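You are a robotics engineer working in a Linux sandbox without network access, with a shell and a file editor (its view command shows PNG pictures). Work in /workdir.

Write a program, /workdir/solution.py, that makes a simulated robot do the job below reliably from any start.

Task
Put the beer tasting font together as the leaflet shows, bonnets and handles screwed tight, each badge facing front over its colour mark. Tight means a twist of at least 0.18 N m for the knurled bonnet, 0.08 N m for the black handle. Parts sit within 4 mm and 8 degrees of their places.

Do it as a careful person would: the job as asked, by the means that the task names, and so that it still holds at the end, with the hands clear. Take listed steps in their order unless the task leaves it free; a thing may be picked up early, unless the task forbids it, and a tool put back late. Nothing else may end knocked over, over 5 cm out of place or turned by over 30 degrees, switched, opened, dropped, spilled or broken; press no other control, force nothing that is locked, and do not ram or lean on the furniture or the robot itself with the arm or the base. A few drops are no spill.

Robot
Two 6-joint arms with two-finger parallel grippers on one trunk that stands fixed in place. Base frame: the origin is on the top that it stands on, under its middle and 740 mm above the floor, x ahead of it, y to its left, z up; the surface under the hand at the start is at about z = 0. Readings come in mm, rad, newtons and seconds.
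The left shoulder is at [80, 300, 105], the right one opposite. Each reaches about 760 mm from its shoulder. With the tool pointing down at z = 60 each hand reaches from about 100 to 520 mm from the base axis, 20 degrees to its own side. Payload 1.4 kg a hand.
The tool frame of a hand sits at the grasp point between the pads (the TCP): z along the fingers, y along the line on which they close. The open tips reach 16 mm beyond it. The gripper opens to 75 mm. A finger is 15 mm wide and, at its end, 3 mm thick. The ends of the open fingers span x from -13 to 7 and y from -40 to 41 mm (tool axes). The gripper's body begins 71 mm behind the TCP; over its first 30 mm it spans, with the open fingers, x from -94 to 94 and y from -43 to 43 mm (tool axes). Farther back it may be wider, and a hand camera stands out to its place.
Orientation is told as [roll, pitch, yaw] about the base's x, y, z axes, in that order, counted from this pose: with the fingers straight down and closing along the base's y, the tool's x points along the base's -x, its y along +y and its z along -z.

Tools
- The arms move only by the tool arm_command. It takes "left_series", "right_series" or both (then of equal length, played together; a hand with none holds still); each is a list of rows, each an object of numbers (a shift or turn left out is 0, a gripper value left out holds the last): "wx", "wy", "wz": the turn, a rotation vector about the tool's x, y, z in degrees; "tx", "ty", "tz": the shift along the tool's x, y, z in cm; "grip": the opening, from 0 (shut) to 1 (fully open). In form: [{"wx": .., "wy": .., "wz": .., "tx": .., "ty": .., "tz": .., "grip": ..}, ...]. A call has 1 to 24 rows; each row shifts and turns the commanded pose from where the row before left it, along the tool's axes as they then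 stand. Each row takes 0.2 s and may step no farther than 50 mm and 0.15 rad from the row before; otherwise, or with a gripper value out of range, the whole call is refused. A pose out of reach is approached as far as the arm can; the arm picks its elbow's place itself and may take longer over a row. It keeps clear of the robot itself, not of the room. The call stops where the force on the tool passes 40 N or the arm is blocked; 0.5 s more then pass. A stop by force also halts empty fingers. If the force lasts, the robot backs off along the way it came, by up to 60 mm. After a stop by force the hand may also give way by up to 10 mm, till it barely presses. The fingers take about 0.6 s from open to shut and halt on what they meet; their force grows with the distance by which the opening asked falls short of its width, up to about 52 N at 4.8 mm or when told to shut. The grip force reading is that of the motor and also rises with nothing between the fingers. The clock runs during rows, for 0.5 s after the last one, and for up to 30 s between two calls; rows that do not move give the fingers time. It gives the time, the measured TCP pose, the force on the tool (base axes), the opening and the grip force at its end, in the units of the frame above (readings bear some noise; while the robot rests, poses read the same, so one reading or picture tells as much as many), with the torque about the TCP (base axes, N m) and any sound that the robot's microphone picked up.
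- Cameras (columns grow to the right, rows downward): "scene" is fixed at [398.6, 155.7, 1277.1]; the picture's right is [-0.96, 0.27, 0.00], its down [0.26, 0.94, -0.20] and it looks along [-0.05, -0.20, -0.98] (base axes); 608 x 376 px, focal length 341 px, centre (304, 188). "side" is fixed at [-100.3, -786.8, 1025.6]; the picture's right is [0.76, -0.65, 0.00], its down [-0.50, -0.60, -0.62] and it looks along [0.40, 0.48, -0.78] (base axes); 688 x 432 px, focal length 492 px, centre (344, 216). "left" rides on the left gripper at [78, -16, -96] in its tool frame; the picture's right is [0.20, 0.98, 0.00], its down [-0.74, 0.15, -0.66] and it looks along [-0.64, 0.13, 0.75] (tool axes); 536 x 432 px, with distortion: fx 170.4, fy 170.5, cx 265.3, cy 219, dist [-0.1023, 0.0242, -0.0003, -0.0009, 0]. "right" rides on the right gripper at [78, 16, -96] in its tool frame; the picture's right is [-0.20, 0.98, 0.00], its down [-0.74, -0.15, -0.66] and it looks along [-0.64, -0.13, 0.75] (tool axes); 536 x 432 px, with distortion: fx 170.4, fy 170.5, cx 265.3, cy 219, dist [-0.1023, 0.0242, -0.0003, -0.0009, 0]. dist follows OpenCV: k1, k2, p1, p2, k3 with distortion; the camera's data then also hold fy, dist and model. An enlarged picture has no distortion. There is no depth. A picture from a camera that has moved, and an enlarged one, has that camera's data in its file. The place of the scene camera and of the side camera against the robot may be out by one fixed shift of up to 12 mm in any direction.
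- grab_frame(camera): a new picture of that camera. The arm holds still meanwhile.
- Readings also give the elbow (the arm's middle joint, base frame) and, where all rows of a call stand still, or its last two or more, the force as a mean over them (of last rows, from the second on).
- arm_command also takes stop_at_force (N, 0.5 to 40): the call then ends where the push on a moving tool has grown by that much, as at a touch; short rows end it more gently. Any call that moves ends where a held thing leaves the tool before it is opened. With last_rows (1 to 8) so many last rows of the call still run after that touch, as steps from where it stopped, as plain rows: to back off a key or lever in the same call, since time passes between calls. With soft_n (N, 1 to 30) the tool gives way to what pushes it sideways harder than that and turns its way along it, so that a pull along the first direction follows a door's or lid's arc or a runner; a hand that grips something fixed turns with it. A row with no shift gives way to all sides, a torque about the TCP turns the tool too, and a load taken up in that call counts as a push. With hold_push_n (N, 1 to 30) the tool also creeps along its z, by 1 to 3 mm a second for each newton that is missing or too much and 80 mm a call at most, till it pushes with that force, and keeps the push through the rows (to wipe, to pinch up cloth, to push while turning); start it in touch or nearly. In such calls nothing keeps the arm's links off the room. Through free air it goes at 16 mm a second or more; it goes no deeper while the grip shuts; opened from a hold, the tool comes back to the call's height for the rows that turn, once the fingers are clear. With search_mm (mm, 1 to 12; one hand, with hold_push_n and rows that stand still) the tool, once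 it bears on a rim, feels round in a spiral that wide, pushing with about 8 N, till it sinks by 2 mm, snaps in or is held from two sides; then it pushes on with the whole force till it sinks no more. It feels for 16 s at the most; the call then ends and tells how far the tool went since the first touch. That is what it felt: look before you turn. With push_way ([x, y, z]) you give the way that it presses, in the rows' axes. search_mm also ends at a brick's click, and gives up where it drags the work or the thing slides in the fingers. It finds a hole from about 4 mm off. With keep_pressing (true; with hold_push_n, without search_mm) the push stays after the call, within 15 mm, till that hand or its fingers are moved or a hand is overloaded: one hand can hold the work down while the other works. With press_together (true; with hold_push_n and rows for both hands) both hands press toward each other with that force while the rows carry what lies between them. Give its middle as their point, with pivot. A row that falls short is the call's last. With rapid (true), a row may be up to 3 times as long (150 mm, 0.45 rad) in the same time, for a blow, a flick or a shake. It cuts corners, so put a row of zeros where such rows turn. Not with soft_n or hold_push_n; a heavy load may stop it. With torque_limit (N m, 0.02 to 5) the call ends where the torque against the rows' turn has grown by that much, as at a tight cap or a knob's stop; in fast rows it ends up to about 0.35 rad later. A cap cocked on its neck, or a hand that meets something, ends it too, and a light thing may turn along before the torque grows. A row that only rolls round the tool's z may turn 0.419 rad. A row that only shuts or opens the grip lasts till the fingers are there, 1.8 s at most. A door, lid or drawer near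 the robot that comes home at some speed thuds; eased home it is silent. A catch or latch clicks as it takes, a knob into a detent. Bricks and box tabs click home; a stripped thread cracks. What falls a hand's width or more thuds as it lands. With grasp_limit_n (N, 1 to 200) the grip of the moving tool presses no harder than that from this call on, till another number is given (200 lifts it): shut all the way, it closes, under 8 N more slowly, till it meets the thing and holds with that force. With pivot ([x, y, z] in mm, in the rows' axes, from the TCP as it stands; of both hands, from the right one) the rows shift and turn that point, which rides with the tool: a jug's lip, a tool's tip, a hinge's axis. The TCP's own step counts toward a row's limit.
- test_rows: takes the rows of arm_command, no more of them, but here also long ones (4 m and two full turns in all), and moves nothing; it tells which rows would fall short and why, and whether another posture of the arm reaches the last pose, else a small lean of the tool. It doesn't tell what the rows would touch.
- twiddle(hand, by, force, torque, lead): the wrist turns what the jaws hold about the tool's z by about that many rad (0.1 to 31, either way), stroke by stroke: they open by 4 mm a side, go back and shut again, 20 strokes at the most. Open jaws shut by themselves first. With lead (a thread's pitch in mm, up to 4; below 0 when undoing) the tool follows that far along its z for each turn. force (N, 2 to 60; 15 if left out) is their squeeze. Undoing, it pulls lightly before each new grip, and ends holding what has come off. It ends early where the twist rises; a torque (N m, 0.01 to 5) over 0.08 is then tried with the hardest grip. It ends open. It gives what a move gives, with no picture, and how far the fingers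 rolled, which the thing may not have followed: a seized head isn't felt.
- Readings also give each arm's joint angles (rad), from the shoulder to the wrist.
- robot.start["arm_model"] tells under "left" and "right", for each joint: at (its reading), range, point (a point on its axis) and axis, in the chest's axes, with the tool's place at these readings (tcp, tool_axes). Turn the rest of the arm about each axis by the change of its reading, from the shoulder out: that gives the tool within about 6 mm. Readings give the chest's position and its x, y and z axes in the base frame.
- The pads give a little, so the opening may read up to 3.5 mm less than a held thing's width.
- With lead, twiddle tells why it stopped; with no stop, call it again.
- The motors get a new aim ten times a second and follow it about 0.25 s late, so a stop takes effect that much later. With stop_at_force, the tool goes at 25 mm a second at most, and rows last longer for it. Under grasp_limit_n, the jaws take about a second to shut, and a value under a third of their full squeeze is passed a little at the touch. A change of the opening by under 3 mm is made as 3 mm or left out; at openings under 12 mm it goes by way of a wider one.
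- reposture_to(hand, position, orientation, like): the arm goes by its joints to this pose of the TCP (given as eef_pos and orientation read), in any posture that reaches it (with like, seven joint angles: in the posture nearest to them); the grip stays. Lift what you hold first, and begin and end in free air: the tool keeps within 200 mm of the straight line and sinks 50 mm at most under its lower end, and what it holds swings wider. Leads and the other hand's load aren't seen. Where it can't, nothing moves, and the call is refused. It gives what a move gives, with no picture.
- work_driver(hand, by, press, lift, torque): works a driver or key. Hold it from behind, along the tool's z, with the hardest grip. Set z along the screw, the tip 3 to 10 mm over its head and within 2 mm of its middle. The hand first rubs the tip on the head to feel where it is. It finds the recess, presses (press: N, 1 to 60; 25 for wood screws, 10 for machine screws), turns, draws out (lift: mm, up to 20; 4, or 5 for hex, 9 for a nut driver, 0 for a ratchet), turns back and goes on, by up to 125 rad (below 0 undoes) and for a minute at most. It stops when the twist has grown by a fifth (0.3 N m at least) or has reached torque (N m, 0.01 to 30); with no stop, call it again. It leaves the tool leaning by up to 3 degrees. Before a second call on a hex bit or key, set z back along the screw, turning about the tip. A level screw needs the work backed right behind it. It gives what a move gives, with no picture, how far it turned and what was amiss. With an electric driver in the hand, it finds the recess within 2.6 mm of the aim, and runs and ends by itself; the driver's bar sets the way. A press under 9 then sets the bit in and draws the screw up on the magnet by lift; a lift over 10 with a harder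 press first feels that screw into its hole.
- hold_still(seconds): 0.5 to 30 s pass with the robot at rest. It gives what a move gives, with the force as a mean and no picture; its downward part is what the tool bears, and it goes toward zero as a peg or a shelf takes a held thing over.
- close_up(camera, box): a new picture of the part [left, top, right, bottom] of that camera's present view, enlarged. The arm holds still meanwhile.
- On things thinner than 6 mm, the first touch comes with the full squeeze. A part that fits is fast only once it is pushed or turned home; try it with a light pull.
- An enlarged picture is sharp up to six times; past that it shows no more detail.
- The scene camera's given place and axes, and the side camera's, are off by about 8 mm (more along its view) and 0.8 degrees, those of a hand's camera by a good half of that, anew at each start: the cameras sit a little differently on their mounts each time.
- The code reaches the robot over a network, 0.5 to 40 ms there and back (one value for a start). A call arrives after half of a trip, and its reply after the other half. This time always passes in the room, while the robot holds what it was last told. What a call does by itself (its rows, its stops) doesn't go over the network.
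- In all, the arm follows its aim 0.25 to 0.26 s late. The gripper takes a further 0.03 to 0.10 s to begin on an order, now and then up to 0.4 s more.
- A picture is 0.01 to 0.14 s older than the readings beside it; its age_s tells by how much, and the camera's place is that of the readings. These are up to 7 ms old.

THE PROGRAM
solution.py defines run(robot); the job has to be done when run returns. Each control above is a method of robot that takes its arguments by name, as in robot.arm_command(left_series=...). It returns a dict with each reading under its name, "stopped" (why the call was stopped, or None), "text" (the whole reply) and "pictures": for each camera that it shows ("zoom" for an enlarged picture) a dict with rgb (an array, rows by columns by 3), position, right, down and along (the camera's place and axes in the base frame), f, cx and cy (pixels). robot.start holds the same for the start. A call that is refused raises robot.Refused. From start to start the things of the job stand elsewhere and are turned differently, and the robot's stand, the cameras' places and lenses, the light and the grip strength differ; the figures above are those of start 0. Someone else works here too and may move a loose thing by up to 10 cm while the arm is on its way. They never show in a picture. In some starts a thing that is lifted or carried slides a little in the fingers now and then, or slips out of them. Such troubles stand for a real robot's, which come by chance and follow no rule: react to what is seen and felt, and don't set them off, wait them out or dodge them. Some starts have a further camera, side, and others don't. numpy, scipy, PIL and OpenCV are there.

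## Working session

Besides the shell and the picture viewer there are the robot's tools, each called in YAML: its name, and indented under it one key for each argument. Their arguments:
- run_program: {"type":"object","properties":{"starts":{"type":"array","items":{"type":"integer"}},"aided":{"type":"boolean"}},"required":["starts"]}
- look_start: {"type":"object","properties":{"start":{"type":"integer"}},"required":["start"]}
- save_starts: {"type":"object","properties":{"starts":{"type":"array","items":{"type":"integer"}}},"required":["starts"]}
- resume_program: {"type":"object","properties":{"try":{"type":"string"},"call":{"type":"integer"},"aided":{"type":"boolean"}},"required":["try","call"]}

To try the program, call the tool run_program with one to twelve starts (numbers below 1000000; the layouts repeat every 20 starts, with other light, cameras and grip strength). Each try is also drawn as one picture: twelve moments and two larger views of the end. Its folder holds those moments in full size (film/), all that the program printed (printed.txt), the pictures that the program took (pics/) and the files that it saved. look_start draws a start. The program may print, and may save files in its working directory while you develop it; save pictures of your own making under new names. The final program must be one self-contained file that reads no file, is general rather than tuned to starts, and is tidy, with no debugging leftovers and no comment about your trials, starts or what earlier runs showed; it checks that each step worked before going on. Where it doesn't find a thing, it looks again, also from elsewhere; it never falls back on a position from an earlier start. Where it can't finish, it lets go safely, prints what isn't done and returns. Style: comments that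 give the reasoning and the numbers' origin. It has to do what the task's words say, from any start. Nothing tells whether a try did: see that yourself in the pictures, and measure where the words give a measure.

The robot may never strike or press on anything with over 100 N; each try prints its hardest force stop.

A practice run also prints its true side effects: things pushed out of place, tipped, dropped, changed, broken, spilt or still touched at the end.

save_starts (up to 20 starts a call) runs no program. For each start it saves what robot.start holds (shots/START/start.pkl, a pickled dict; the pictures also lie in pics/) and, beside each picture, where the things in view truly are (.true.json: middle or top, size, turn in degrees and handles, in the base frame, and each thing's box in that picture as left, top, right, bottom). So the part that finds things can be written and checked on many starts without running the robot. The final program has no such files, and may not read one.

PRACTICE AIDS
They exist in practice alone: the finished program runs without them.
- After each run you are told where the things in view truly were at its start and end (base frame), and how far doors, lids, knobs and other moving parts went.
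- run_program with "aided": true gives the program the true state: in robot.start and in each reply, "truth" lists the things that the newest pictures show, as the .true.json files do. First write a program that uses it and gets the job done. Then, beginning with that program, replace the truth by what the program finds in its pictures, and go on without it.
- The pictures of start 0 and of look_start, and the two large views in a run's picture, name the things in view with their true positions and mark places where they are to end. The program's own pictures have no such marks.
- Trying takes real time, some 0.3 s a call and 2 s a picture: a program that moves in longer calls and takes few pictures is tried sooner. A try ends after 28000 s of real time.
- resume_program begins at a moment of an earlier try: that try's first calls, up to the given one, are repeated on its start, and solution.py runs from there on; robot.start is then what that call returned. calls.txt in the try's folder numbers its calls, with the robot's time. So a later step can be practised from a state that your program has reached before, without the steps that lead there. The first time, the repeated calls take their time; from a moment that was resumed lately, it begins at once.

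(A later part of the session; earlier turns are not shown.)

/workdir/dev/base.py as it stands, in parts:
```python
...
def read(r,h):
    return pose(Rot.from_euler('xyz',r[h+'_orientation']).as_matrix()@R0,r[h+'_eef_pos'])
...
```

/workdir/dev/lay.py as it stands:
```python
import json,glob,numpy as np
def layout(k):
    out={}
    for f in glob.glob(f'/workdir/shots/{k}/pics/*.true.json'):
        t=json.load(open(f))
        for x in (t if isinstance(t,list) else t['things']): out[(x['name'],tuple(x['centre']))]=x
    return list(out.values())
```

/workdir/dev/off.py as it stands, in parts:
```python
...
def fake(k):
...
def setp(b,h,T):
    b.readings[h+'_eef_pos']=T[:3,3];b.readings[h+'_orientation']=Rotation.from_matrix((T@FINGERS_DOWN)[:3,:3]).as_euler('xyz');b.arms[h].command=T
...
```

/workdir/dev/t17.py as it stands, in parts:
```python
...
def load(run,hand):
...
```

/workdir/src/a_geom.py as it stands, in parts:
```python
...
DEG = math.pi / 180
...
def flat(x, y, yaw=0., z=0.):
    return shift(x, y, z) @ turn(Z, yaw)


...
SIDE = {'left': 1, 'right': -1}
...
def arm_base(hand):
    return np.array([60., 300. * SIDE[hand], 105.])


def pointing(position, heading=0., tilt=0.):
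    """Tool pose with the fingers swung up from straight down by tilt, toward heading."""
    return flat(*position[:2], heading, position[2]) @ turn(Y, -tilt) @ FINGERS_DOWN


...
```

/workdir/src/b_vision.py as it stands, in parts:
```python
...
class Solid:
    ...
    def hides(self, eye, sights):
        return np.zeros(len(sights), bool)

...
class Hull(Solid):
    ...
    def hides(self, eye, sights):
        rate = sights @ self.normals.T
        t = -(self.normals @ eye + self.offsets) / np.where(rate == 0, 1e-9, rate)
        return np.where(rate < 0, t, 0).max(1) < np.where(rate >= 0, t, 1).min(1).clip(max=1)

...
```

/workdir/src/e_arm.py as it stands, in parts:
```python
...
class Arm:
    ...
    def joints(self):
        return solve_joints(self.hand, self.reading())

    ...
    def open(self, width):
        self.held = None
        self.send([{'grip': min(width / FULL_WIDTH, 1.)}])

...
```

View /tmp/a.png

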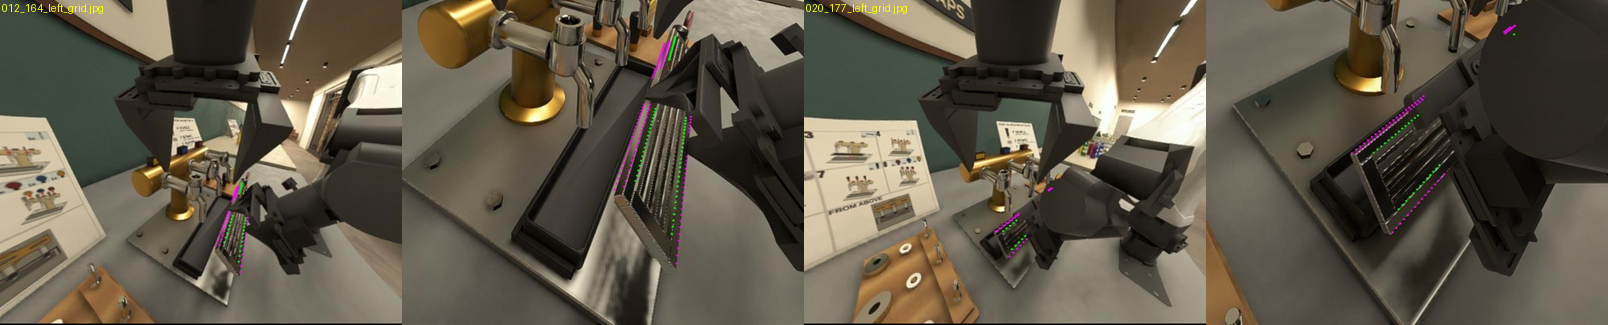

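run_program:
  starts: [5,6,7,8,12,13,14,15,17,18,9,10]
  aided: true

```text
start 5: the program ran to its end; ended at 413 s after 311 calls; force stops 0; side effects: none; picture: runs/036_start5/film.png
truly, at the start (base frame, mm): ball pin middle [308.0, 48.0, 43.0], turned -91.0 degrees; nylon washer middle [309.0, 93.0, 21.0], turned -91.0 degrees; yellow beer badge middle [380.0, -428.0, 48.0], turned -90.0 degrees; ball pin middle [383.0, 47.0, 43.0], turned -91.0 degrees; nylon washer middle [384.0, 92.0, 21.0], turned -91.0 degrees; blue beer badge middle [455.0, -428.0, 48.0], turned -90.0 degrees; ball pin middle [458.0, 45.0, 43.0], turned -91.0 degrees; nylon washer middle [459.0, 90.0, 21.0], turned -91.0 degrees; red beer badge middle [305.0, -428.0, 48.0], turned -90.0 degrees; narrow drip tray middle [303.0, 310.0, 11.0], turned 59.0 degrees; drip grid middle [342.0, -616.0, 7.0], turned 131.0 degrees; knurled bonnet middle [310.0, 137.0, 18.0], turned -91.0 degrees; black handle middle [291.0, -371.0, 22.0], turned -69.0 degrees; knurled bonnet middle [385.0, 136.0, 18.0], turned -91.0 degrees; black handle middle [380.0, -355.0, 48.0], turned -90.0 degrees; knurled bonnet middle [460.0, 134.0, 18.0], turned -91.0 degrees
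truly, at the end (base frame, mm): ball pin middle [308.0, 48.0, 43.0], turned -91.0 degrees; nylon washer middle [309.0, 93.0, 21.0], turned -91.0 degrees; yellow beer badge middle [380.0, -428.0, 48.0], turned -90.0 degrees; ball pin middle [383.0, 47.0, 43.0], turned -91.0 degrees; nylon washer middle [384.0, 92.0, 21.0], turned -91.0 degrees; blue beer badge middle [455.0, -428.0, 48.0], turned -90.0 degrees; ball pin middle [458.0, 45.0, 43.0], turned -91.0 degrees; nylon washer middle [459.0, 90.0, 21.0], turned -91.0 degrees; red beer badge middle [305.0, -428.0, 48.0], turned -90.0 degrees; narrow drip tray middle [336.0, -150.0, 19.0], turned -90.0 degrees; drip grid middle [337.0, -150.0, 31.0], turned -90.0 degrees; knurled bonnet middle [310.0, 137.0, 18.0], turned -91.0 degrees; black handle middle [291.0, -371.0, 22.0], turned -69.0 degrees; knurled bonnet middle [385.0, 136.0, 18.0], turned -91.0 degrees; black handle middle [380.0, -355.0, 48.0], turned -90.0 degrees; knurled bonnet middle [460.0, 134.0, 18.0], turned -91.0 degrees
The font is put together.

start 6: the program ran to its end; ended at 9 s after 10 calls; force stops 0; side effects: none; picture: runs/036_start6/film.png
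truly, at the start (base frame, mm): ball pin middle [268.0, 95.0, 43.0], turned -87.0 degrees; yellow beer badge middle [312.0, -374.0, 48.0], turned -93.0 degrees; ball pin middle [342.0, 99.0, 43.0], turned -87.0 degrees; nylon washer middle [340.0, 144.0, 21.0], turned -87.0 degrees; blue beer badge middle [386.0, -377.0, 48.0], turned -93.0 degrees; ball pin middle [417.0, 103.0, 43.0], turned -87.0 degrees; nylon washer middle [415.0, 148.0, 21.0], turned -87.0 degrees; red beer badge middle [237.0, -370.0, 48.0], turned -93.0 degrees; narrow drip tray middle [266.0, 360.0, 11.0], turned 37.0 degrees; drip grid middle [265.0, -467.0, 7.0], turned 180.0 degrees; knurled bonnet middle [263.0, 184.0, 18.0], turned -87.0 degrees; black handle middle [240.0, -297.0, 48.0], turned -93.0 degrees; knurled bonnet middle [338.0, 188.0, 18.0], turned -87.0 degrees; black handle middle [296.0, -293.0, 21.0], turned -143.0 degrees; knurled bonnet middle [413.0, 192.0, 18.0], turned -87.0 degrees; black handle middle [390.0, -304.0, 48.0], turned -93.0 degrees
truly, at the end (base frame, mm): ball pin middle [268.0, 95.0, 43.0], turned -87.0 degrees; nylon washer middle [265.0, 140.0, 21.0], turned -87.0 degrees; yellow beer badge middle [312.0, -374.0, 48.0], turned -93.0 degrees; ball pin middle [342.0, 99.0, 43.0], turned -87.0 degrees; nylon washer middle [340.0, 144.0, 21.0], turned -87.0 degrees; blue beer badge middle [386.0, -377.0, 48.0], turned -93.0 degrees; ball pin middle [417.0, 103.0, 43.0], turned -87.0 degrees; nylon washer middle [415.0, 148.0, 21.0], turned -87.0 degrees; red beer badge middle [237.0, -370.0, 48.0], turned -93.0 degrees; narrow drip tray middle [266.0, 360.0, 11.0], turned 37.0 degrees; drip grid middle [265.0, -467.0, 7.0], turned 180.0 degrees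; knurled bonnet middle [263.0, 184.0, 18.0], turned -87.0 degrees; black handle middle [240.0, -297.0, 48.0], turned -93.0 degrees; knurled bonnet middle [338.0, 188.0, 18.0], turned -87.0 degrees; black handle middle [296.0, -293.0, 21.0], turned -143.0 degrees; knurled bonnet middle [413.0, 192.0, 18.0], turned -87.0 degrees
Stopped, as the tray is not to be seen. Not done: finding the parts, the tray, the grid

start 7: the program ran to its end; ended at 498 s after 389 calls; force stops 0; side effects: none; picture: runs/036_start7/film.png
truly, at the start (base frame, mm): ball pin middle [257.0, 115.0, 43.0], turned -97.0 degrees; nylon washer middle [262.0, 160.0, 21.0], turned -97.0 degrees; yellow beer badge middle [329.0, -371.0, 48.0], turned -95.0 degrees; ball pin middle [331.0, 106.0, 43.0], turned -97.0 degrees; nylon washer middle [337.0, 151.0, 21.0], turned -97.0 degrees; blue beer badge middle [404.0, -378.0, 48.0], turned -95.0 degrees; ball pin middle [406.0, 97.0, 43.0], turned -97.0 degrees; nylon washer middle [411.0, 141.0, 21.0], turned -97.0 degrees; red beer badge middle [254.0, -364.0, 48.0], turned -95.0 degrees; narrow drip tray middle [324.0, 298.0, 11.0], turned 7.0 degrees; drip grid middle [391.0, -616.0, 7.0], turned -98.0 degrees; knurled bonnet middle [268.0, 203.0, 18.0], turned -97.0 degrees; black handle middle [204.0, -289.0, 12.0], turned -28.0 degrees; knurled bonnet middle [342.0, 194.0, 18.0], turned -97.0 degrees; black handle middle [336.0, -298.0, 48.0], turned -95.0 degrees; knurled bonnet middle [417.0, 185.0, 18.0], turned -97.0 degrees
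truly, at the end (base frame, mm): ball pin middle [257.0, 115.0, 43.0], turned -97.0 degrees; nylon washer middle [262.0, 160.0, 21.0], turned -97.0 degrees; yellow beer badge middle [329.0, -371.0, 48.0], turned -95.0 degrees; ball pin middle [331.0, 106.0, 43.0], turned -97.0 degrees; nylon washer middle [337.0, 151.0, 21.0], turned -97.0 degrees; blue beer badge middle [404.0, -378.0, 48.0], turned -95.0 degrees; ball pin middle [406.0, 97.0, 43.0], turned -97.0 degrees; nylon washer middle [411.0, 141.0, 21.0], turned -97.0 degrees; red beer badge middle [254.0, -364.0, 48.0], turned -95.0 degrees; narrow drip tray middle [324.0, 298.0, 11.0], turned 7.0 degrees; drip grid middle [391.0, -616.0, 7.0], turned -98.0 degrees; knurled bonnet middle [268.0, 203.0, 18.0], turned -97.0 degrees; black handle middle [204.0, -289.0, 12.0], turned -28.0 degrees; knurled bonnet middle [342.0, 194.0, 18.0], turned -97.0 degrees; black handle middle [336.0, -298.0, 48.0], turned -95.0 degrees; knurled bonnet middle [417.0, 185.0, 18.0], turned -97.0 degrees
Stopped, as the washer is nowhere to be seen. Not done: finding the parts, the tray, the grid

start 8: the program ran to its end; ended at 167 s after 106 calls; force stops 0; side effects: none; picture: runs/036_start8/film.png
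truly, at the start (base frame, mm): ball pin middle [255.0, 157.0, 43.0], turned -81.0 degrees; nylon washer middle [248.0, 201.0, 21.0], turned -81.0 degrees; yellow beer badge middle [408.0, -317.0, 48.0], turned -89.0 degrees; ball pin middle [329.0, 169.0, 43.0], turned -81.0 degrees; nylon washer middle [322.0, 213.0, 21.0], turned -81.0 degrees; blue beer badge middle [483.0, -316.0, 48.0], turned -89.0 degrees; ball pin middle [403.0, 181.0, 43.0], turned -81.0 degrees; nylon washer middle [396.0, 225.0, 21.0], turned -81.0 degrees; red beer badge middle [333.0, -318.0, 48.0], turned -89.0 degrees; narrow drip tray middle [271.0, 387.0, 11.0], turned 16.0 degrees; drip grid middle [361.0, -504.0, 7.0], turned 151.0 degrees; knurled bonnet middle [241.0, 245.0, 18.0], turned -81.0 degrees; black handle middle [333.0, -245.0, 48.0], turned -89.0 degrees; knurled bonnet middle [315.0, 257.0, 18.0], turned -81.0 degrees; black handle middle [425.0, -247.0, 22.0], turned -116.0 degrees; knurled bonnet middle [378.0, 270.0, 18.0], turned -114.0 degrees
truly, at the end (base frame, mm): ball pin middle [255.0, 157.0, 43.0], turned -81.0 degrees; nylon washer middle [248.0, 201.0, 21.0], turned -81.0 degrees; yellow beer badge middle [408.0, -317.0, 48.0], turned -89.0 degrees; ball pin middle [329.0, 169.0, 43.0], turned -81.0 degrees; nylon washer middle [322.0, 213.0, 21.0], turned -81.0 degrees; blue beer badge middle [483.0, -316.0, 48.0], turned -89.0 degrees; ball pin middle [403.0, 181.0, 43.0], turned -81.0 degrees; nylon washer middle [396.0, 225.0, 21.0], turned -81.0 degrees; red beer badge middle [333.0, -318.0, 48.0], turned -89.0 degrees; narrow drip tray middle [265.0, 439.0, 11.0], turned 16.0 degrees; drip grid middle [361.0, -504.0, 7.0], turned 151.0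 degrees; knurled bonnet middle [241.0, 245.0, 18.0], turned -81.0 degrees; black handle middle [333.0, -245.0, 48.0], turned -89.0 degrees; knurled bonnet middle [315.0, 257.0, 18.0], turned -81.0 degrees; black handle middle [425.0, -247.0, 22.0], turned -116.0 degrees; knurled bonnet middle [378.0, 270.0, 18.0], turned -114.0 degrees
Stopped, as the tray is nowhere to be seen. Not done: the tray, the grid

start 12: the program ran to its end; ended at 299 s after 221 calls; force stops 0; side effects: none; picture: runs/036_start12/film.png
truly, at the start (base frame, mm): ball pin middle [281.0, 54.0, 43.0], turned -92.0 degrees; nylon washer middle [283.0, 99.0, 21.0], turned -92.0 degrees; yellow beer badge middle [382.0, -412.0, 48.0], turned -90.0 degrees; ball pin middle [356.0, 51.0, 43.0], turned -92.0 degrees; nylon washer middle [358.0, 96.0, 21.0], turned -92.0 degrees; blue beer badge middle [457.0, -412.0, 48.0], turned -90.0 degrees; ball pin middle [431.0, 48.0, 43.0], turned -92.0 degrees; nylon washer middle [433.0, 93.0, 21.0], turned -92.0 degrees; red beer badge middle [307.0, -411.0, 48.0], turned -90.0 degrees; narrow drip tray middle [358.0, 243.0, 11.0], turned -177.0 degrees; drip grid middle [280.0, -543.0, 7.0], turned -3.0 degrees; knurled bonnet middle [285.0, 143.0, 18.0], turned -92.0 degrees; black handle middle [303.0, -323.0, 22.0], turned 3.0 degrees; knurled bonnet middle [360.0, 140.0, 18.0], turned -92.0 degrees; black handle middle [383.0, -339.0, 48.0], turned -90.0 degrees; knurled bonnet middle [434.0, 137.0, 18.0], turned -92.0 degrees
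truly, at the end (base frame, mm): ball pin middle [281.0, 54.0, 43.0], turned -92.0 degrees; nylon washer middle [283.0, 99.0, 21.0], turned -92.0 degrees; yellow beer badge middle [382.0, -412.0, 48.0], turned -90.0 degrees; ball pin middle [356.0, 51.0, 43.0], turned -92.0 degrees; nylon washer middle [358.0, 96.0, 21.0], turned -92.0 degrees; blue beer badge middle [457.0, -412.0, 48.0], turned -90.0 degrees; ball pin middle [431.0, 48.0, 43.0], turned -92.0 degrees; nylon washer middle [433.0, 93.0, 21.0], turned -92.0 degrees; red beer badge middle [307.0, -411.0, 48.0], turned -90.0 degrees; narrow drip tray middle [336.0, -150.0, 19.0], turned 90.0 degrees; drip grid middle [337.0, -148.0, 31.0], turned 90.0 degrees; knurled bonnet middle [285.0, 143.0, 18.0], turned -92.0 degrees; black handle middle [303.0, -323.0, 22.0], turned 3.0 degrees; knurled bonnet middle [360.0, 140.0, 18.0], turned -92.0 degrees; black handle middle [383.0, -339.0, 48.0], turned -90.0 degrees; knurled bonnet middle [434.0, 137.0, 18.0], turned -92.0 degrees
The font is put together.

start 13: the program did not end by itself; ended at 9 s after 10 calls; force stops 0; side effects: none; picture: runs/036_start13/film.png
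truly, at the start (base frame, mm): ball pin middle [188.0, 182.0, 43.0], turned -101.0 degrees; nylon washer middle [197.0, 226.0, 21.0], turned -101.0 degrees; yellow beer badge middle [388.0, -327.0, 48.0], turned -94.0 degrees; ball pin middle [262.0, 167.0, 43.0], turned -101.0 degrees; nylon washer middle [271.0, 211.0, 21.0], turned -101.0 degrees; blue beer badge middle [463.0, -333.0, 48.0], turned -94.0 degrees; ball pin middle [335.0, 152.0, 43.0], turned -101.0 degrees; nylon washer middle [344.0, 197.0, 21.0], turned -101.0 degrees; red beer badge middle [314.0, -322.0, 48.0], turned -94.0 degrees; narrow drip tray middle [265.0, 435.0, 11.0], turned -21.0 degrees; drip grid middle [384.0, -499.0, 7.0], turned -177.0 degrees; knurled bonnet middle [206.0, 269.0, 18.0], turned -101.0 degrees; black handle middle [319.0, -249.0, 48.0], turned -94.0 degrees; knurled bonnet middle [279.0, 255.0, 18.0], turned -101.0 degrees; black handle middle [384.0, -221.0, 12.0], turned 85.0 degrees; knurled bonnet middle [353.0, 240.0, 18.0], turned -101.0 degrees
truly, at the end (base frame, mm): ball pin middle [188.0, 182.0, 43.0], turned -101.0 degrees; yellow beer badge middle [388.0, -327.0, 48.0], turned -94.0 degrees; nylon washer middle [271.0, 211.0, 21.0], turned -101.0 degrees; blue beer badge middle [463.0, -333.0, 48.0], turned -94.0 degrees; ball pin middle [335.0, 152.0, 43.0], turned -101.0 degrees; nylon washer middle [344.0, 197.0, 21.0], turned -101.0 degrees; red beer badge middle [314.0, -322.0, 48.0], turned -94.0 degrees; narrow drip tray middle [265.0, 435.0, 11.0], turned -21.0 degrees; drip grid middle [384.0, -499.0, 7.0], turned -177.0 degrees; knurled bonnet middle [206.0, 269.0, 18.0], turned -101.0 degrees; black handle middle [319.0, -249.0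, 48.0], turned -94.0 degrees; knurled bonnet middle [279.0, 255.0, 18.0], turned -101.0 degrees; black handle middle [384.0, -221.0, 12.0], turned 85.0 degrees; knurled bonnet middle [353.0, 240.0, 18.0], turned -101.0 degrees; black handle middle [469.0, -260.0, 48.0], turned -94.0 degrees

start 14: the program ran to its end; ended at 399 s after 252 calls; force stops 0; side effects: none; picture: runs/036_start14/film.png
truly, at the start (base frame, mm): ball pin middle [338.0, 43.0, 43.0], turned -90.0 degrees; nylon washer middle [338.0, 88.0, 21.0], turned -90.0 degrees; yellow beer badge middle [401.0, -417.0, 48.0], turned -90.0 degrees; ball pin middle [413.0, 43.0, 43.0], turned -90.0 degrees; nylon washer middle [413.0, 88.0, 21.0], turned -90.0 degrees; blue beer badge middle [476.0, -418.0, 48.0], turned -90.0 degrees; ball pin middle [488.0, 43.0, 43.0], turned -90.0 degrees; nylon washer middle [488.0, 88.0, 21.0], turned -90.0 degrees; red beer badge middle [326.0, -417.0, 48.0], turned -90.0 degrees; narrow drip tray middle [406.0, 352.0, 11.0], turned 41.0 degrees; drip grid middle [371.0, -605.0, 7.0], turned -170.0 degrees; knurled bonnet middle [338.0, 132.0, 18.0], turned -90.0 degrees; black handle middle [219.0, -381.0, 12.0], turned -158.0 degrees; knurled bonnet middle [413.0, 132.0, 18.0], turned -90.0 degrees; black handle middle [401.0, -344.0, 48.0], turned -90.0 degrees; knurled bonnet middle [488.0, 132.0, 18.0], turned -90.0 degrees
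truly, at the end (base frame, mm): ball pin middle [338.0, 43.0, 43.0], turned -90.0 degrees; nylon washer middle [338.0, 88.0, 21.0], turned -90.0 degrees; yellow beer badge middle [401.0, -417.0, 48.0], turned -90.0 degrees; ball pin middle [413.0, 43.0, 43.0], turned -90.0 degrees; nylon washer middle [413.0, 88.0, 21.0], turned -90.0 degrees; blue beer badge middle [476.0, -418.0, 48.0], turned -90.0 degrees; ball pin middle [488.0, 43.0, 43.0], turned -90.0 degrees; red beer badge middle [326.0, -417.0, 48.0], turned -90.0 degrees; narrow drip tray middle [335.0, -149.0, 19.0], turned -90.0 degrees; drip grid middle [332.0, -146.0, 36.0], turned -90.0 degrees; knurled bonnet middle [338.0, 132.0, 18.0], turned -90.0 degrees; black handle middle [219.0, -381.0, 12.0], turned -158.0 degrees; knurled bonnet middle [413.0, 132.0, 18.0], turned -90.0 degrees; black handle middle [401.0, -344.0, 48.0], turned -90.0 degrees; knurled bonnet middle [488.0, 132.0, 18.0], turned -90.0 degrees; black handle middle [576.0, -362.0, 12.0], turned -20.0 degrees
The font is put together.

start 15: the program ran to its end; ended at 526 s after 267 calls; force stops 0; side effects: none; picture: runs/036_start15/film.png
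truly, at the start (base frame, mm): ball pin middle [305.0, 194.0, 43.0], turned -88.0 degrees; nylon washer middle [303.0, 239.0, 21.0], turned -88.0 degrees; yellow beer badge middle [380.0, -278.0, 48.0], turned -90.0 degrees; ball pin middle [380.0, 196.0, 43.0], turned -88.0 degrees; nylon washer middle [378.0, 241.0, 21.0], turned -88.0 degrees; blue beer badge middle [455.0, -278.0, 48.0], turned -90.0 degrees; ball pin middle [455.0, 199.0, 43.0], turned -88.0 degrees; nylon washer middle [453.0, 244.0, 21.0], turned -88.0 degrees; red beer badge middle [305.0, -278.0, 48.0], turned -90.0 degrees; narrow drip tray middle [405.0, 455.0, 11.0], turned -148.0 degrees; drip grid middle [375.0, -438.0, 7.0], turned 149.0 degrees; knurled bonnet middle [302.0, 283.0, 18.0], turned -88.0 degrees; black handle middle [305.0, -205.0, 48.0], turned -90.0 degrees; knurled bonnet middle [377.0, 285.0, 18.0], turned -88.0 degrees; black handle middle [362.0, -183.0, 22.0], turned 47.0 degrees; knurled bonnet middle [452.0, 288.0, 18.0], turned -88.0 degrees
truly, at the end (base frame, mm): ball pin middle [305.0, 194.0, 43.0], turned -88.0 degrees; nylon washer middle [303.0, 239.0, 21.0], turned -88.0 degrees; yellow beer badge middle [380.0, -278.0, 48.0], turned -90.0 degrees; ball pin middle [380.0, 196.0, 43.0], turned -88.0 degrees; nylon washer middle [378.0, 241.0, 21.0], turned -88.0 degrees; blue beer badge middle [455.0, -278.0, 48.0], turned -90.0 degrees; ball pin middle [455.0, 199.0, 43.0], turned -88.0 degrees; nylon washer middle [453.0, 244.0, 21.0], turned -88.0 degrees; red beer badge middle [305.0, -278.0, 48.0], turned -90.0 degrees; narrow drip tray middle [405.0, 455.0, 11.0], turned -148.0 degrees; drip grid middle [375.0, -438.0, 7.0], turned 149.0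 degrees; knurled bonnet middle [302.0, 283.0, 18.0], turned -88.0 degrees; black handle middle [305.0, -205.0, 48.0], turned -90.0 degrees; knurled bonnet middle [377.0, 285.0, 18.0], turned -88.0 degrees; black handle middle [362.0, -183.0, 22.0], turned 47.0 degrees; knurled bonnet middle [452.0, 288.0, 18.0], turned -88.0 degrees
Stopped, as the handle is nowhere to be seen. Not done: finding the parts, the tray, the grid

start 17: the program ran to its end; ended at 426 s after 345 calls; force stops 0; side effects: none; picture: runs/036_start17/film.png
truly, at the start (base frame, mm): ball pin middle [284.0, 46.0, 43.0], turned -91.0 degrees; nylon washer middle [285.0, 91.0, 21.0], turned -91.0 degrees; yellow beer badge middle [345.0, -420.0, 48.0], turned -88.0 degrees; ball pin middle [359.0, 45.0, 43.0], turned -91.0 degrees; nylon washer middle [360.0, 90.0, 21.0], turned -91.0 degrees; blue beer badge middle [420.0, -418.0, 48.0], turned -88.0 degrees; ball pin middle [434.0, 44.0, 43.0], turned -91.0 degrees; nylon washer middle [435.0, 89.0, 21.0], turned -91.0 degrees; red beer badge middle [270.0, -422.0, 48.0], turned -88.0 degrees; narrow drip tray middle [259.0, 275.0, 11.0], turned 168.0 degrees; drip grid middle [284.0, -538.0, 7.0], turned 2.0 degrees; knurled bonnet middle [286.0, 151.0, 18.0], turned -53.0 degrees; black handle middle [284.0, -339.0, 22.0], turned -138.0 degrees; knurled bonnet middle [360.0, 134.0, 18.0], turned -91.0 degrees; black handle middle [345.0, -327.0, 21.0], turned -149.0 degrees; knurled bonnet middle [435.0, 133.0, 18.0], turned -91.0 degrees
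truly, at the end (base frame, mm): ball pin middle [284.0, 46.0, 43.0], turned -91.0 degrees; nylon washer middle [285.0, 91.0, 21.0], turned -91.0 degrees; yellow beer badge middle [345.0, -420.0, 48.0], turned -88.0 degrees; ball pin middle [359.0, 45.0, 43.0], turned -91.0 degrees; nylon washer middle [360.0, 90.0, 21.0], turned -91.0 degrees; blue beer badge middle [420.0, -418.0, 48.0], turned -88.0 degrees; ball pin middle [434.0, 44.0, 43.0], turned -91.0 degrees; nylon washer middle [435.0, 89.0, 21.0], turned -91.0 degrees; red beer badge middle [270.0, -423.0, 48.0], turned -88.0 degrees; narrow drip tray middle [335.0, -151.0, 19.0], turned 90.0 degrees; drip grid middle [326.0, -160.0, 135.0], turned 15.0 degrees; knurled bonnet middle [286.0, 151.0, 18.0], turned -53.0 degrees; black handle middle [284.0, -338.0, 21.0], turned -169.0 degrees; knurled bonnet middle [360.0, 134.0, 18.0], turned -91.0 degrees; black handle middle [346.0, -328.0, 22.0], turned -152.0 degrees; knurled bonnet middle [435.0, 133.0, 18.0], turned -91.0 degrees
Stopped, as no arm can bring the grid to its place. Not done: the grid

start 18: the program ran to its end; ended at 284 s after 195 calls; force stops 0; side effects: none; picture: runs/036_start18/film.png
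truly, at the start (base frame, mm): ball pin middle [161.0, 152.0, 43.0], turned -105.0 degrees; nylon washer middle [173.0, 196.0, 21.0], turned -105.0 degrees; yellow beer badge middle [323.0, -388.0, 48.0], turned -92.0 degrees; ball pin middle [234.0, 133.0, 43.0], turned -105.0 degrees; nylon washer middle [245.0, 177.0, 21.0], turned -105.0 degrees; blue beer badge middle [398.0, -391.0, 48.0], turned -92.0 degrees; ball pin middle [306.0, 114.0, 43.0], turned -105.0 degrees; nylon washer middle [318.0, 158.0, 21.0], turned -105.0 degrees; red beer badge middle [248.0, -385.0, 48.0], turned -92.0 degrees; narrow drip tray middle [276.0, 374.0, 11.0], turned -172.0 degrees; drip grid middle [272.0, -523.0, 7.0], turned -10.0 degrees; knurled bonnet middle [184.0, 238.0, 18.0], turned -105.0 degrees; black handle middle [251.0, -312.0, 48.0], turned -92.0 degrees; knurled bonnet middle [271.0, 219.0, 18.0], turned 157.0 degrees; black handle middle [339.0, -299.0, 21.0], turned 48.0 degrees; knurled bonnet middle [329.0, 200.0, 18.0], turned -105.0 degrees
truly, at the end (base frame, mm): ball pin middle [161.0, 152.0, 43.0], turned -105.0 degrees; nylon washer middle [173.0, 196.0, 21.0], turned -105.0 degrees; yellow beer badge middle [323.0, -388.0, 48.0], turned -92.0 degrees; ball pin middle [234.0, 133.0, 43.0], turned -105.0 degrees; nylon washer middle [245.0, 177.0, 21.0], turned -105.0 degrees; blue beer badge middle [398.0, -391.0, 48.0], turned -92.0 degrees; nylon washer middle [318.0, 158.0, 21.0], turned -105.0 degrees; red beer badge middle [248.0, -385.0, 48.0], turned -92.0 degrees; narrow drip tray middle [205.0, -74.0, 25.0], turned 90.0 degrees; drip grid middle [272.0, -523.0, 7.0], turned -10.0 degrees; knurled bonnet middle [184.0, 238.0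, 18.0], turned -105.0 degrees; black handle middle [251.0, -312.0, 48.0], turned -92.0 degrees; knurled bonnet middle [271.0, 219.0, 18.0], turned 157.0 degrees; black handle middle [339.0, -299.0, 21.0], turned 48.0 degrees; knurled bonnet middle [329.0, 200.0, 18.0], turned -105.0 degrees; black handle middle [401.0, -318.0, 48.0], turned -92.0 degrees
Stopped, as no arm can bring the tray to its place. Not done: the tray, the grid

start 9: the program ran to its end; ended at 912 s after 867 calls; force stops 0; side effects: none; picture: runs/036_start9/film.png
truly, at the start (base frame, mm): ball pin middle [274.0, 59.0, 43.0], turned -91.0 degrees; nylon washer middle [275.0, 104.0, 21.0], turned -91.0 degrees; yellow beer badge middle [437.0, -447.0, 48.0], turned -91.0 degrees; ball pin middle [349.0, 57.0, 43.0], turned -91.0 degrees; nylon washer middle [350.0, 102.0, 21.0], turned -91.0 degrees; blue beer badge middle [512.0, -448.0, 48.0], turned -91.0 degrees; ball pin middle [424.0, 56.0, 43.0], turned -91.0 degrees; nylon washer middle [425.0, 101.0, 21.0], turned -91.0 degrees; red beer badge middle [362.0, -446.0, 48.0], turned -91.0 degrees; narrow drip tray middle [359.0, 349.0, 11.0], turned 8.0 degrees; drip grid middle [232.0, -554.0, 7.0], turned -169.0 degrees; knurled bonnet middle [276.0, 148.0, 18.0], turned -91.0 degrees; black handle middle [363.0, -373.0, 48.0], turned -91.0 degrees; knurled bonnet middle [351.0, 146.0, 18.0], turned -91.0 degrees; black handle middle [438.0, -374.0, 48.0], turned -91.0 degrees; knurled bonnet middle [444.0, 161.0, 18.0], turned 19.0 degrees
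truly, at the end (base frame, mm): ball pin middle [274.0, 59.0, 43.0], turned -91.0 degrees; nylon washer middle [275.0, 104.0, 21.0], turned -91.0 degrees; yellow beer badge middle [437.0, -447.0, 48.0], turned -91.0 degrees; ball pin middle [349.0, 57.0, 43.0], turned -91.0 degrees; nylon washer middle [350.0, 102.0, 21.0], turned -91.0 degrees; blue beer badge middle [512.0, -448.0, 48.0], turned -91.0 degrees; ball pin middle [424.0, 56.0, 43.0], turned -91.0 degrees; nylon washer middle [425.0, 101.0, 21.0], turned -91.0 degrees; red beer badge middle [362.0, -446.0, 48.0], turned -91.0 degrees; narrow drip tray middle [365.0, 337.0, 11.0], turned 11.0 degrees; drip grid middle [232.0, -554.0, 7.0], turned -169.0 degrees; knurled bonnet middle [276.0, 148.0, 18.0], turned -91.0 degrees; black handle middle [363.0, -373.0, 48.0], turned -91.0 degrees; knurled bonnet middle [351.0, 146.0, 18.0], turned -91.0 degrees; black handle middle [438.0, -374.0, 48.0], turned -91.0 degrees; knurled bonnet middle [444.0, 161.0, 18.0], turned 19.0 degrees
Stopped, as the tray is not in its place: the tray does not go in. Not done: the tray, the grid

start 10: the program ran to its end; ended at 9 s after 10 calls; force stops 0; side effects: none; picture: runs/036_start10/film.png
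truly, at the start (base frame, mm): ball pin middle [301.0, 118.0, 43.0], turned -88.0 degrees; nylon washer middle [300.0, 163.0, 21.0], turned -88.0 degrees; yellow beer badge middle [316.0, -378.0, 48.0], turned -89.0 degrees; ball pin middle [376.0, 121.0, 43.0], turned -88.0 degrees; nylon washer middle [375.0, 166.0, 21.0], turned -88.0 degrees; blue beer badge middle [391.0, -377.0, 48.0], turned -89.0 degrees; ball pin middle [451.0, 123.0, 43.0], turned -88.0 degrees; nylon washer middle [450.0, 168.0, 21.0], turned -88.0 degrees; red beer badge middle [241.0, -379.0, 48.0], turned -89.0 degrees; narrow drip tray middle [318.0, 346.0, 11.0], turned 169.0 degrees; drip grid middle [360.0, -538.0, 7.0], turned 176.0 degrees; knurled bonnet middle [299.0, 207.0, 18.0], turned -88.0 degrees; black handle middle [240.0, -306.0, 48.0], turned -89.0 degrees; knurled bonnet middle [358.0, 227.0, 18.0], turned 3.0 degrees; black handle middle [315.0, -305.0, 48.0], turned -89.0 degrees; knurled bonnet middle [448.0, 212.0, 18.0], turned -88.0 degrees
truly, at the end (base frame, mm): ball pin middle [301.0, 118.0, 43.0], turned -88.0 degrees; nylon washer middle [300.0, 163.0, 21.0], turned -88.0 degrees; yellow beer badge middle [316.0, -378.0, 48.0], turned -89.0 degrees; ball pin middle [376.0, 121.0, 43.0], turned -88.0 degrees; nylon washer middle [375.0, 166.0, 21.0], turned -88.0 degrees; blue beer badge middle [391.0, -377.0, 48.0], turned -89.0 degrees; ball pin middle [451.0, 123.0, 43.0], turned -88.0 degrees; nylon washer middle [450.0, 168.0, 21.0], turned -88.0 degrees; red beer badge middle [241.0, -379.0, 48.0], turned -89.0 degrees; narrow drip tray middle [318.0, 346.0, 11.0], turned 169.0 degrees; drip grid middle [360.0, -538.0, 7.0], turned 176.0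 degrees; knurled bonnet middle [299.0, 207.0, 18.0], turned -88.0 degrees; black handle middle [240.0, -306.0, 48.0], turned -89.0 degrees; knurled bonnet middle [358.0, 227.0, 18.0], turned 3.0 degrees; black handle middle [315.0, -305.0, 48.0], turned -89.0 degrees; knurled bonnet middle [448.0, 212.0, 18.0], turned -88.0 degrees
Stopped, as the handle board is not to be seen. Not done: finding the parts, the tray, the grid
```

```bash
cd /workdir; for s in 6 10 13; do echo == $s; ./lg 036_start$s -a | cut -c1-140 | head -12; cat runs/036_start$s/printed.txt | tail -3; done; ls runs/036_start6/pics runs/036_start13; tail -3 runs/036_start13/calls.txt | cut -c1-200; python - <<'EOF'
import glob
from PIL import Image
fs=[sorted(glob.glob(f'/workdir/runs/036_start{s}/fits/*jpg'))[-1] for s in (6,10,13)]
ims=[Image.open(f) for f in fs];print(fs)
W=Image.new('RGB',(max(i.width for i in ims),sum(i.height for i in ims)));y=0
for i in ims: W.paste(i,(0,y));y+=i.height
W.save('/tmp/a.png')
EOF
```

```text
== 6

[10] fit 1 scene font 0.75 329 x [-4.11 -18.68 7.55] [0.04 0.66 -1.2 ] sd [0.66 1.27 4.72]
[10] fit 2 side font 0.78 392 x [22.69 -1.4 7.3 ] [-0.33 -0.18 -1.1 ] sd [1.27 2.63 1.21]
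[10] fit 3 scene leaflet 0.55 97 x [-52.75 95.88 1.7 ] [0.43 0.13 -2.69] sd [1.75 1.67 1.67]
[10] fit 4 scene leaflet 0.42 62 x [-113.68 0.03 -1.22] [-0.21 -0.04 2.46] sd [2.82 3.3 2.91]
[10] fit 5 scene parts board 0.88 307 x [0.81 -0.39 0.22] [-0. -0. -1.57] sd [0.71 0.56 0.74]
[10] fit 6 scene handle board 0.74 191 x [4.46 7.88 0.62] [-0. 0. -1.68] sd [0.71 0.85 0.74]
[10] fit 7 scene tray 0.30 24 x [-2.72 -0.04 -0.04] [-0. 0. 0.68] sd [3.04 2.27 1.95]
[10]  steps[0][1](bench)
[10]  survey(bench)
[10] <run_path>.Failed: the tray is not to be seen
[10] checkpoint 10
Stopped, as the tray is not to be seen. Not done: finding the parts, the tray, the grid
== 10

[10] fit 1 scene font 0.38 202 x [3.17 -12.53 15.03] [0.11 -0.02 2.02] sd [1.19 1.53 1.8 ]
[10] fit 2 side font 0.64 327 x [1.58 -6.31 -8.23] [0.13 0.04 0.49] sd [1.12 3.78 1.63]
[10] fit 3 scene leaflet 0.41 79 x [42.91 -4.96 0.68] [-0.32 -0.07 5.36] sd [2.47 1.93 1.48]
[10] fit 4 scene leaflet 0.47 51 x [7.07 107.3 -0.58] [-0.13 0. 2.67] sd [4.17 3.06 2.08]
[10] fit 5 scene parts board 0.70 233 x [2.5 0.35 -0.37] [0.01 -0.02 1.57] sd [1.12 0.46 1.26]
[10] fit 6 scene handle board 0.44 94 x [-0.9 10.81 1.58] [-0.01 -0. 0.39] sd [1.11 2.01 1.31]
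[10]  steps[0][1](bench)
[10]  survey(bench)
[10] <run_path>.Failed: the handle board is not to be seen
[10] checkpoint 10
[10] checkpoint 10
Stopped, as the handle board is not to be seen. Not done: finding the parts, the tray, the grid
== 13

[10] fit 1 scene font 0.88 415 x [-4.99 1.02 4.81] [0.1 0.28 1.37] sd [2.36 1.23 5.76]
[10] fit 2 side font 0.73 251 x [13.12 0.79 3.49] [-0.25 0.22 0.26] sd [3.29 4.02 1.93]
[10] fit 3 scene leaflet 0.60 108 x [-23.02 40.6 3.17] [0.26 -0.01 2.48] sd [2.1 1.87 1.56]
[10] fit 4 scene leaflet 0.64 72 x [-22.41 -71.22 0.65] [0.12 0.03 -3.71] sd [2.53 2.18 2.9 ]
[10] fit 5 scene parts board 0.81 265 x [-1.77 1.86 -0.61] [-0.01 0.01 -0.69] sd [1.2 0.98 0.9 ]
[10] fit 6 scene handle board 0.80 279 x [4.87 -0.03 0.79] [-0.01 0.03 0.51] sd [1.04 0.83 0.71]
runs/036_start13:
calls.txt
film
film.png
fits
log.txt
pics
printed.txt
solution.py

runs/036_start6/pics:
000_left.json
000_left.png
000_right.json
000_right.png
000_scene.json
000_scene.png
000_side.json
000_side.png
004_scene.json
004_scene.png
005_zoom.json
005_zoom.png
006_zoom.json
006_zoom.png
007_zoom.json
007_zoom.png
008_side.json
008_side.png
009_zoom.json
009_zoom.png
010_zoom.json
010_zoom.png
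011_zoom.json
011_zoom.png
8 9.1 s close_up
9 9.1 s close_up
10 9.2 s close_up
['/workdir/runs/036_start6/fits/007_10_scene_tray.jpg', '/workdir/runs/036_start10/fits/006_10_scene_handleboard.jpg', '/workdir/runs/036_start13/fits/006_10_scene_handleboard.jpg']
```

View /tmp/a.png

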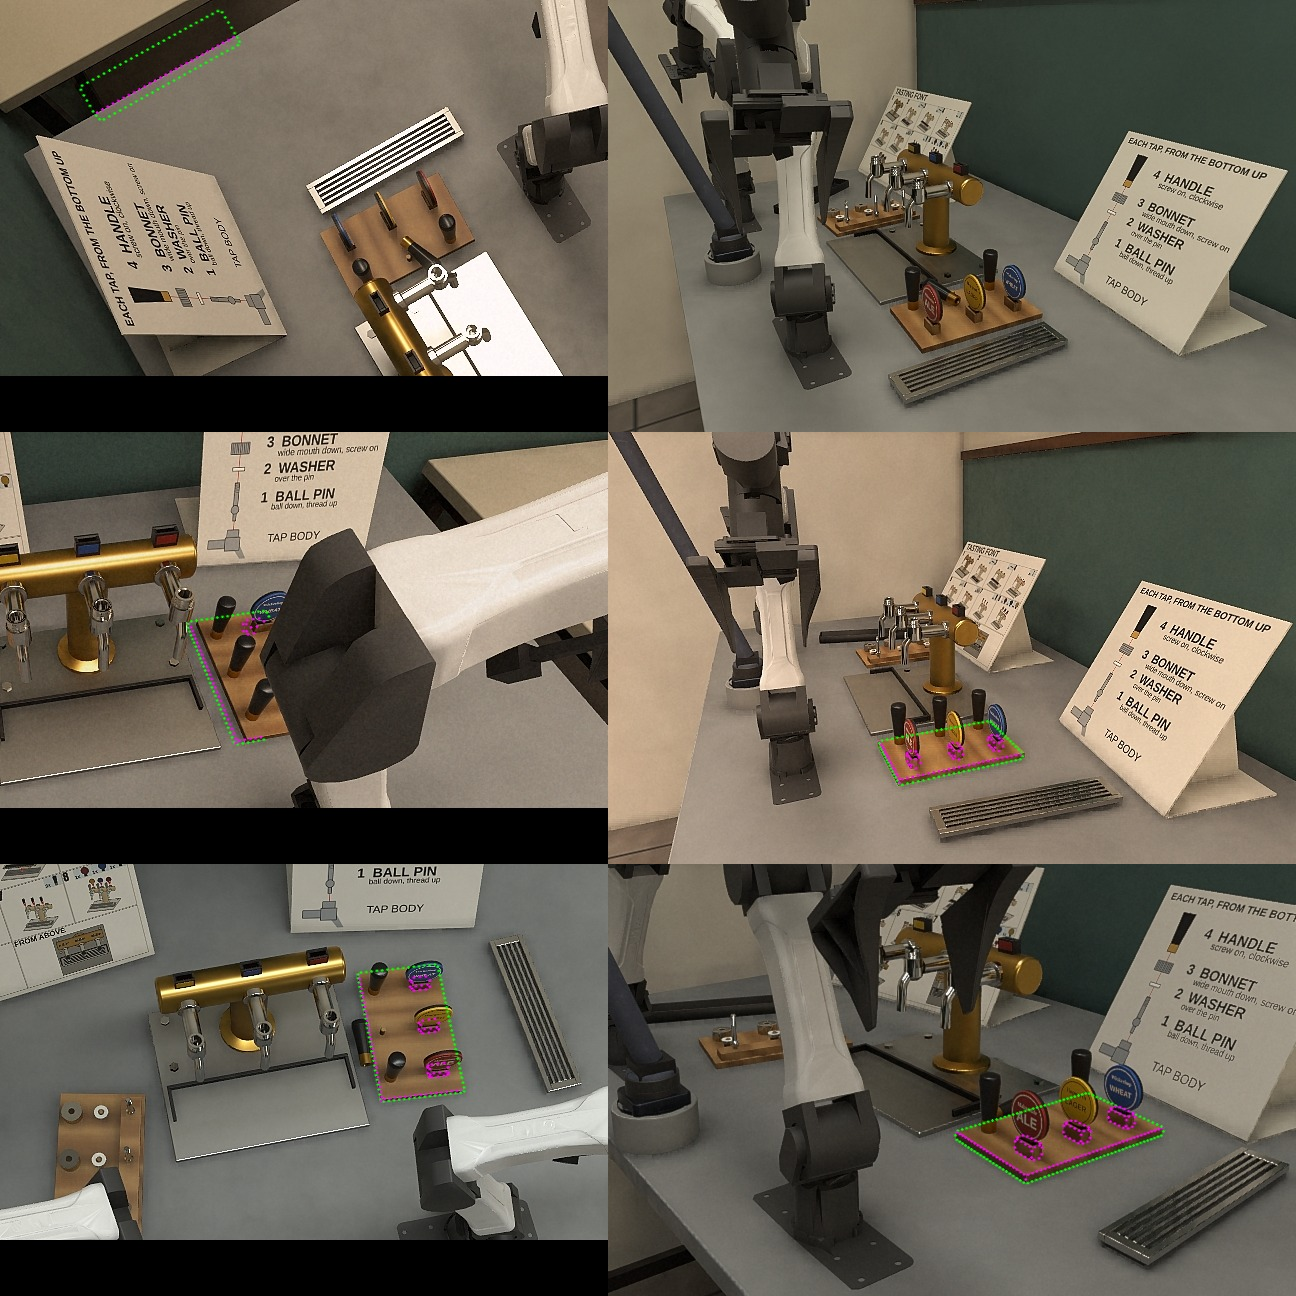

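```bash
cd /workdir; cat > dev/t23.py <<'EOF'
exec(open('dev/off.py').read())
eyes=[];
for k in sorted(map(int,os.listdir('shots'))):
    s=pickle.load(open(f'shots/{k}/start.pkl','rb'));p=s['pictures'];eyes.append(np.array(p['scene']['position']))
    print(k,eyes[-1].round(),np.round(p['scene']['along'],2),round(p['scene']['f']),'side' in p and np.round(p['side']['position']),end=' ||' if len(eyes)%2 else '\n')
b=fake(0)
pts=np.array([(x,y,10) for x in range(150,561,20) for y in range(-720,561,20)],float)
for out,z,tilt in ((190,285,35),(260,285,35),(300,200,20),(330,160,10),(250,150,0),(330,300,50),(200,150,0)):
  for heading in (60,80,100,120,135):
    for h in SIDE: setp(b,h,flat(*arm_base(h)[:2],heading*DEG*SIDE[h])@pointing((out,0,z),0,tilt*DEG))
    body=[t for a in b.arms.values() for t in a.body()]
    sh=[np.any([t.hides(e,pts-e) for t in body],0).mean() for e in eyes]
    print(out,z,tilt,heading,f'{np.mean(sh):.3f} {np.max(sh):.3f}',b.arms['left'].joints().round(1)[1:4],end=' | ')
  print()
EOF
python dev/t23.py; ./v 3 0.85 runs/036_start{6,10,13}/pics/004_scene.png runs/036_start{8,7,15}/pics/004_scene.png
```

```text
0 [ 399.  156. 1277.] [-0.05 -0.2  -0.98] 341 [-100. -787. 1026.] ||1 [-114. -504. 1484.] [ 0.31  0.24 -0.92] 516 [ -138. -1412.   455.]
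2 [ 214.  219. 1202.] [ 0.06 -0.39 -0.92] 413 [ -78. -638. 1522.] ||3 [-83.   1. 608.] [ 0.49  0.01 -0.87] 239 [  -95. -1091.   560.]
4 [  39.   -6. 1228.] [ 0.24 -0.05 -0.97] 436 [-273. -991.  451.] ||5 [  66.   45. 1267.] [ 0.24 -0.07 -0.97] 445 [ -105. -1089.   530.]
6 [ 398.  160. 1265.] [-0.06 -0.11 -0.99] 335 [ -93. -981.  474.] ||7 [ 557.  120. 1251.] [-0.17 -0.15 -0.97] 371 [-246.   54. 1576.]
8 [-76.  -5. 616.] [ 0.57 -0.04 -0.82] 311 [-384. -838.  452.] ||9 [ 654. -209. 1255.] [-0.31 -0.   -0.95] 510 [  27. -360. 1255.]
10 [-81. -15. 612.] [ 0.52 -0.1  -0.85] 288 [   43. -1060.   445.] ||11 [-77. -11. 615.] [ 0.55 -0.07 -0.83] 272 [-352. -907.  458.]
12 [  48.  -42. 1225.] [ 0.27 -0.   -0.96] 503 [  -6. -983.  649.] ||13 [-236.  125. 1548.] [ 0.34 -0.07 -0.94] 516 [-280. -893.  438.]
14 [ 275.   96. 1282.] [ 0.13 -0.12 -0.98] 399 [-187. -998.  433.] ||15 [  38.   44. 1245.] [ 0.25  0.02 -0.97] 516 [ -906. -1147.   839.]
16 [-74.  -4. 618.] [ 0.59 -0.03 -0.81] 295 [  176. -1069.   562.] ||17 [-73. -24. 622.] [ 0.61 -0.17 -0.78] 241 [ -351. -1280.   676.]
18 [  42. -494. 1530.] [ 0.12  0.26 -0.96] 516 [ -682. -1301.  1149.] ||19 [ -61.  -30. 1249.] [ 0.32  0.   -0.95] 516 [  129. -1094.   591.]
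21 [  55. -470. 1164.] [ 0.26  0.27 -0.93] 403 [   30. -1042.   615.] ||24 [  30. -109. 1236.] [ 0.23 -0.02 -0.97] 516 [   -7. -1050.   658.]
25 [  55.   57. 1262.] [ 0.25 -0.08 -0.97] 441 [  -72. -1103.   534.] ||26 [-78.  -6. 613.] [ 0.54 -0.04 -0.84] 253 [ -379. -1237.   498.]
27 [ 387.   60. 1302.] [-0.08 -0.09 -0.99] 344 [ -96. -717. 1119.] ||28 [ -38.   95. 1245.] [ 0.3  -0.04 -0.95] 516 [  13. -775.  968.]
32 [  24.  -47. 1219.] [ 0.28 -0.   -0.96] 511 [   57. -1056.   501.] ||33 [ -62.   36. 1244.] [ 0.28 -0.   -0.96] 516 [-463. -682.  606.]
34 [  32.   84. 1242.] [ 0.31 -0.08 -0.95] 516 [  428. -1486.   446.] ||35 [ 131.   16. 1268.] [ 0.17  0.03 -0.99] 510 [-355. -751.  454.]
37 [ 351.  -78. 1254.] [-0.05 -0.01 -1.  ] 422 [ 131. -865.  956.] ||38 [ 298. -539. 1522.] [-0.05  0.3  -0.95] 424 [-434. -810.  521.]
190 285 35 60 0.069 0.161 [-0.5  1.6  1.4] | 190 285 35 80 0.071 0.240 [-0.5  1.6  1.4] | 190 285 35 100 0.082 0.307 [-0.5  1.6  1.4] | 190 285 35 120 0.101 0.348 [-0.5  1.6  1.4] | 190 285 35 135 0.109 0.351 [-0.5  1.6  1.4] | 
260 285 35 60 0.071 0.159 [-0.3  1.4  1.3] | 260 285 35 80 0.056 0.171 [-0.3  1.4  1.3] | 260 285 35 100 0.052 0.198 [-0.3  1.4  1.3] | 260 285 35 120 0.057 0.210 [-0.3  1.4  1.3] | 260 285 35 135 0.060 0.214 [-0.3  1.4  1.3] | 
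300 200 20 60 0.073 0.141 [-0.   1.5  1.3] | 300 200 20 80 0.040 0.113 [-0.   1.5  1.3] | 300 200 20 100 0.025 0.098 [-0.   1.5  1.3] | 300 200 20 120 0.021 0.092 [-0.   1.5  1.3] | 300 200 20 135 0.020 0.087 [-0.   1.5  1.3] | 
330 160 10 60 0.074 0.132 [0.2 1.4 1.3] | 330 160 10 80 0.033 0.089 [0.2 1.4 1.3] | 330 160 10 100 0.013 0.055 [0.2 1.4 1.3] | 330 160 10 120 0.006 0.031 [0.2 1.4 1.3] | 330 160 10 135 0.003 0.019 [0.2 1.4 1.3] | 
250 150 0 60 0.077 0.138 [0.1 1.6 1.4] | 250 150 0 80 0.038 0.099 [0.1 1.6 1.4] | 250 150 0 100 0.019 0.077 [0.1 1.6 1.4] | 250 150 0 120 0.014 0.061 [0.1 1.6 1.4] | 250 150 0 135 0.012 0.054 [0.1 1.6 1.4] | 
330 300 50 60 0.071 0.154 [-0.2  1.5  1. ] | 330 300 50 80 0.054 0.166 [-0.2  1.5  1. ] | 330 300 50 100 0.050 0.190 [-0.2  1.5  1. ] | 330 300 50 120 0.055 0.204 [-0.2  1.5  1. ] | 330 300 50 135 0.057 0.206 [-0.2  1.5  1. ] | 
200 150 0 60 0.079 0.151 [-0.1  1.8  1.4] | 200 150 0 80 0.044 0.132 [-0.1  1.8  1.4] | 200 150 0 100 0.032 0.130 [-0.1  1.8  1.4] | 200 150 0 120 0.031 0.130 [-0.1  1.8  1.4] | 200 150 0 135 0.032 0.130 [-0.1  1.8  1.4] | 
```

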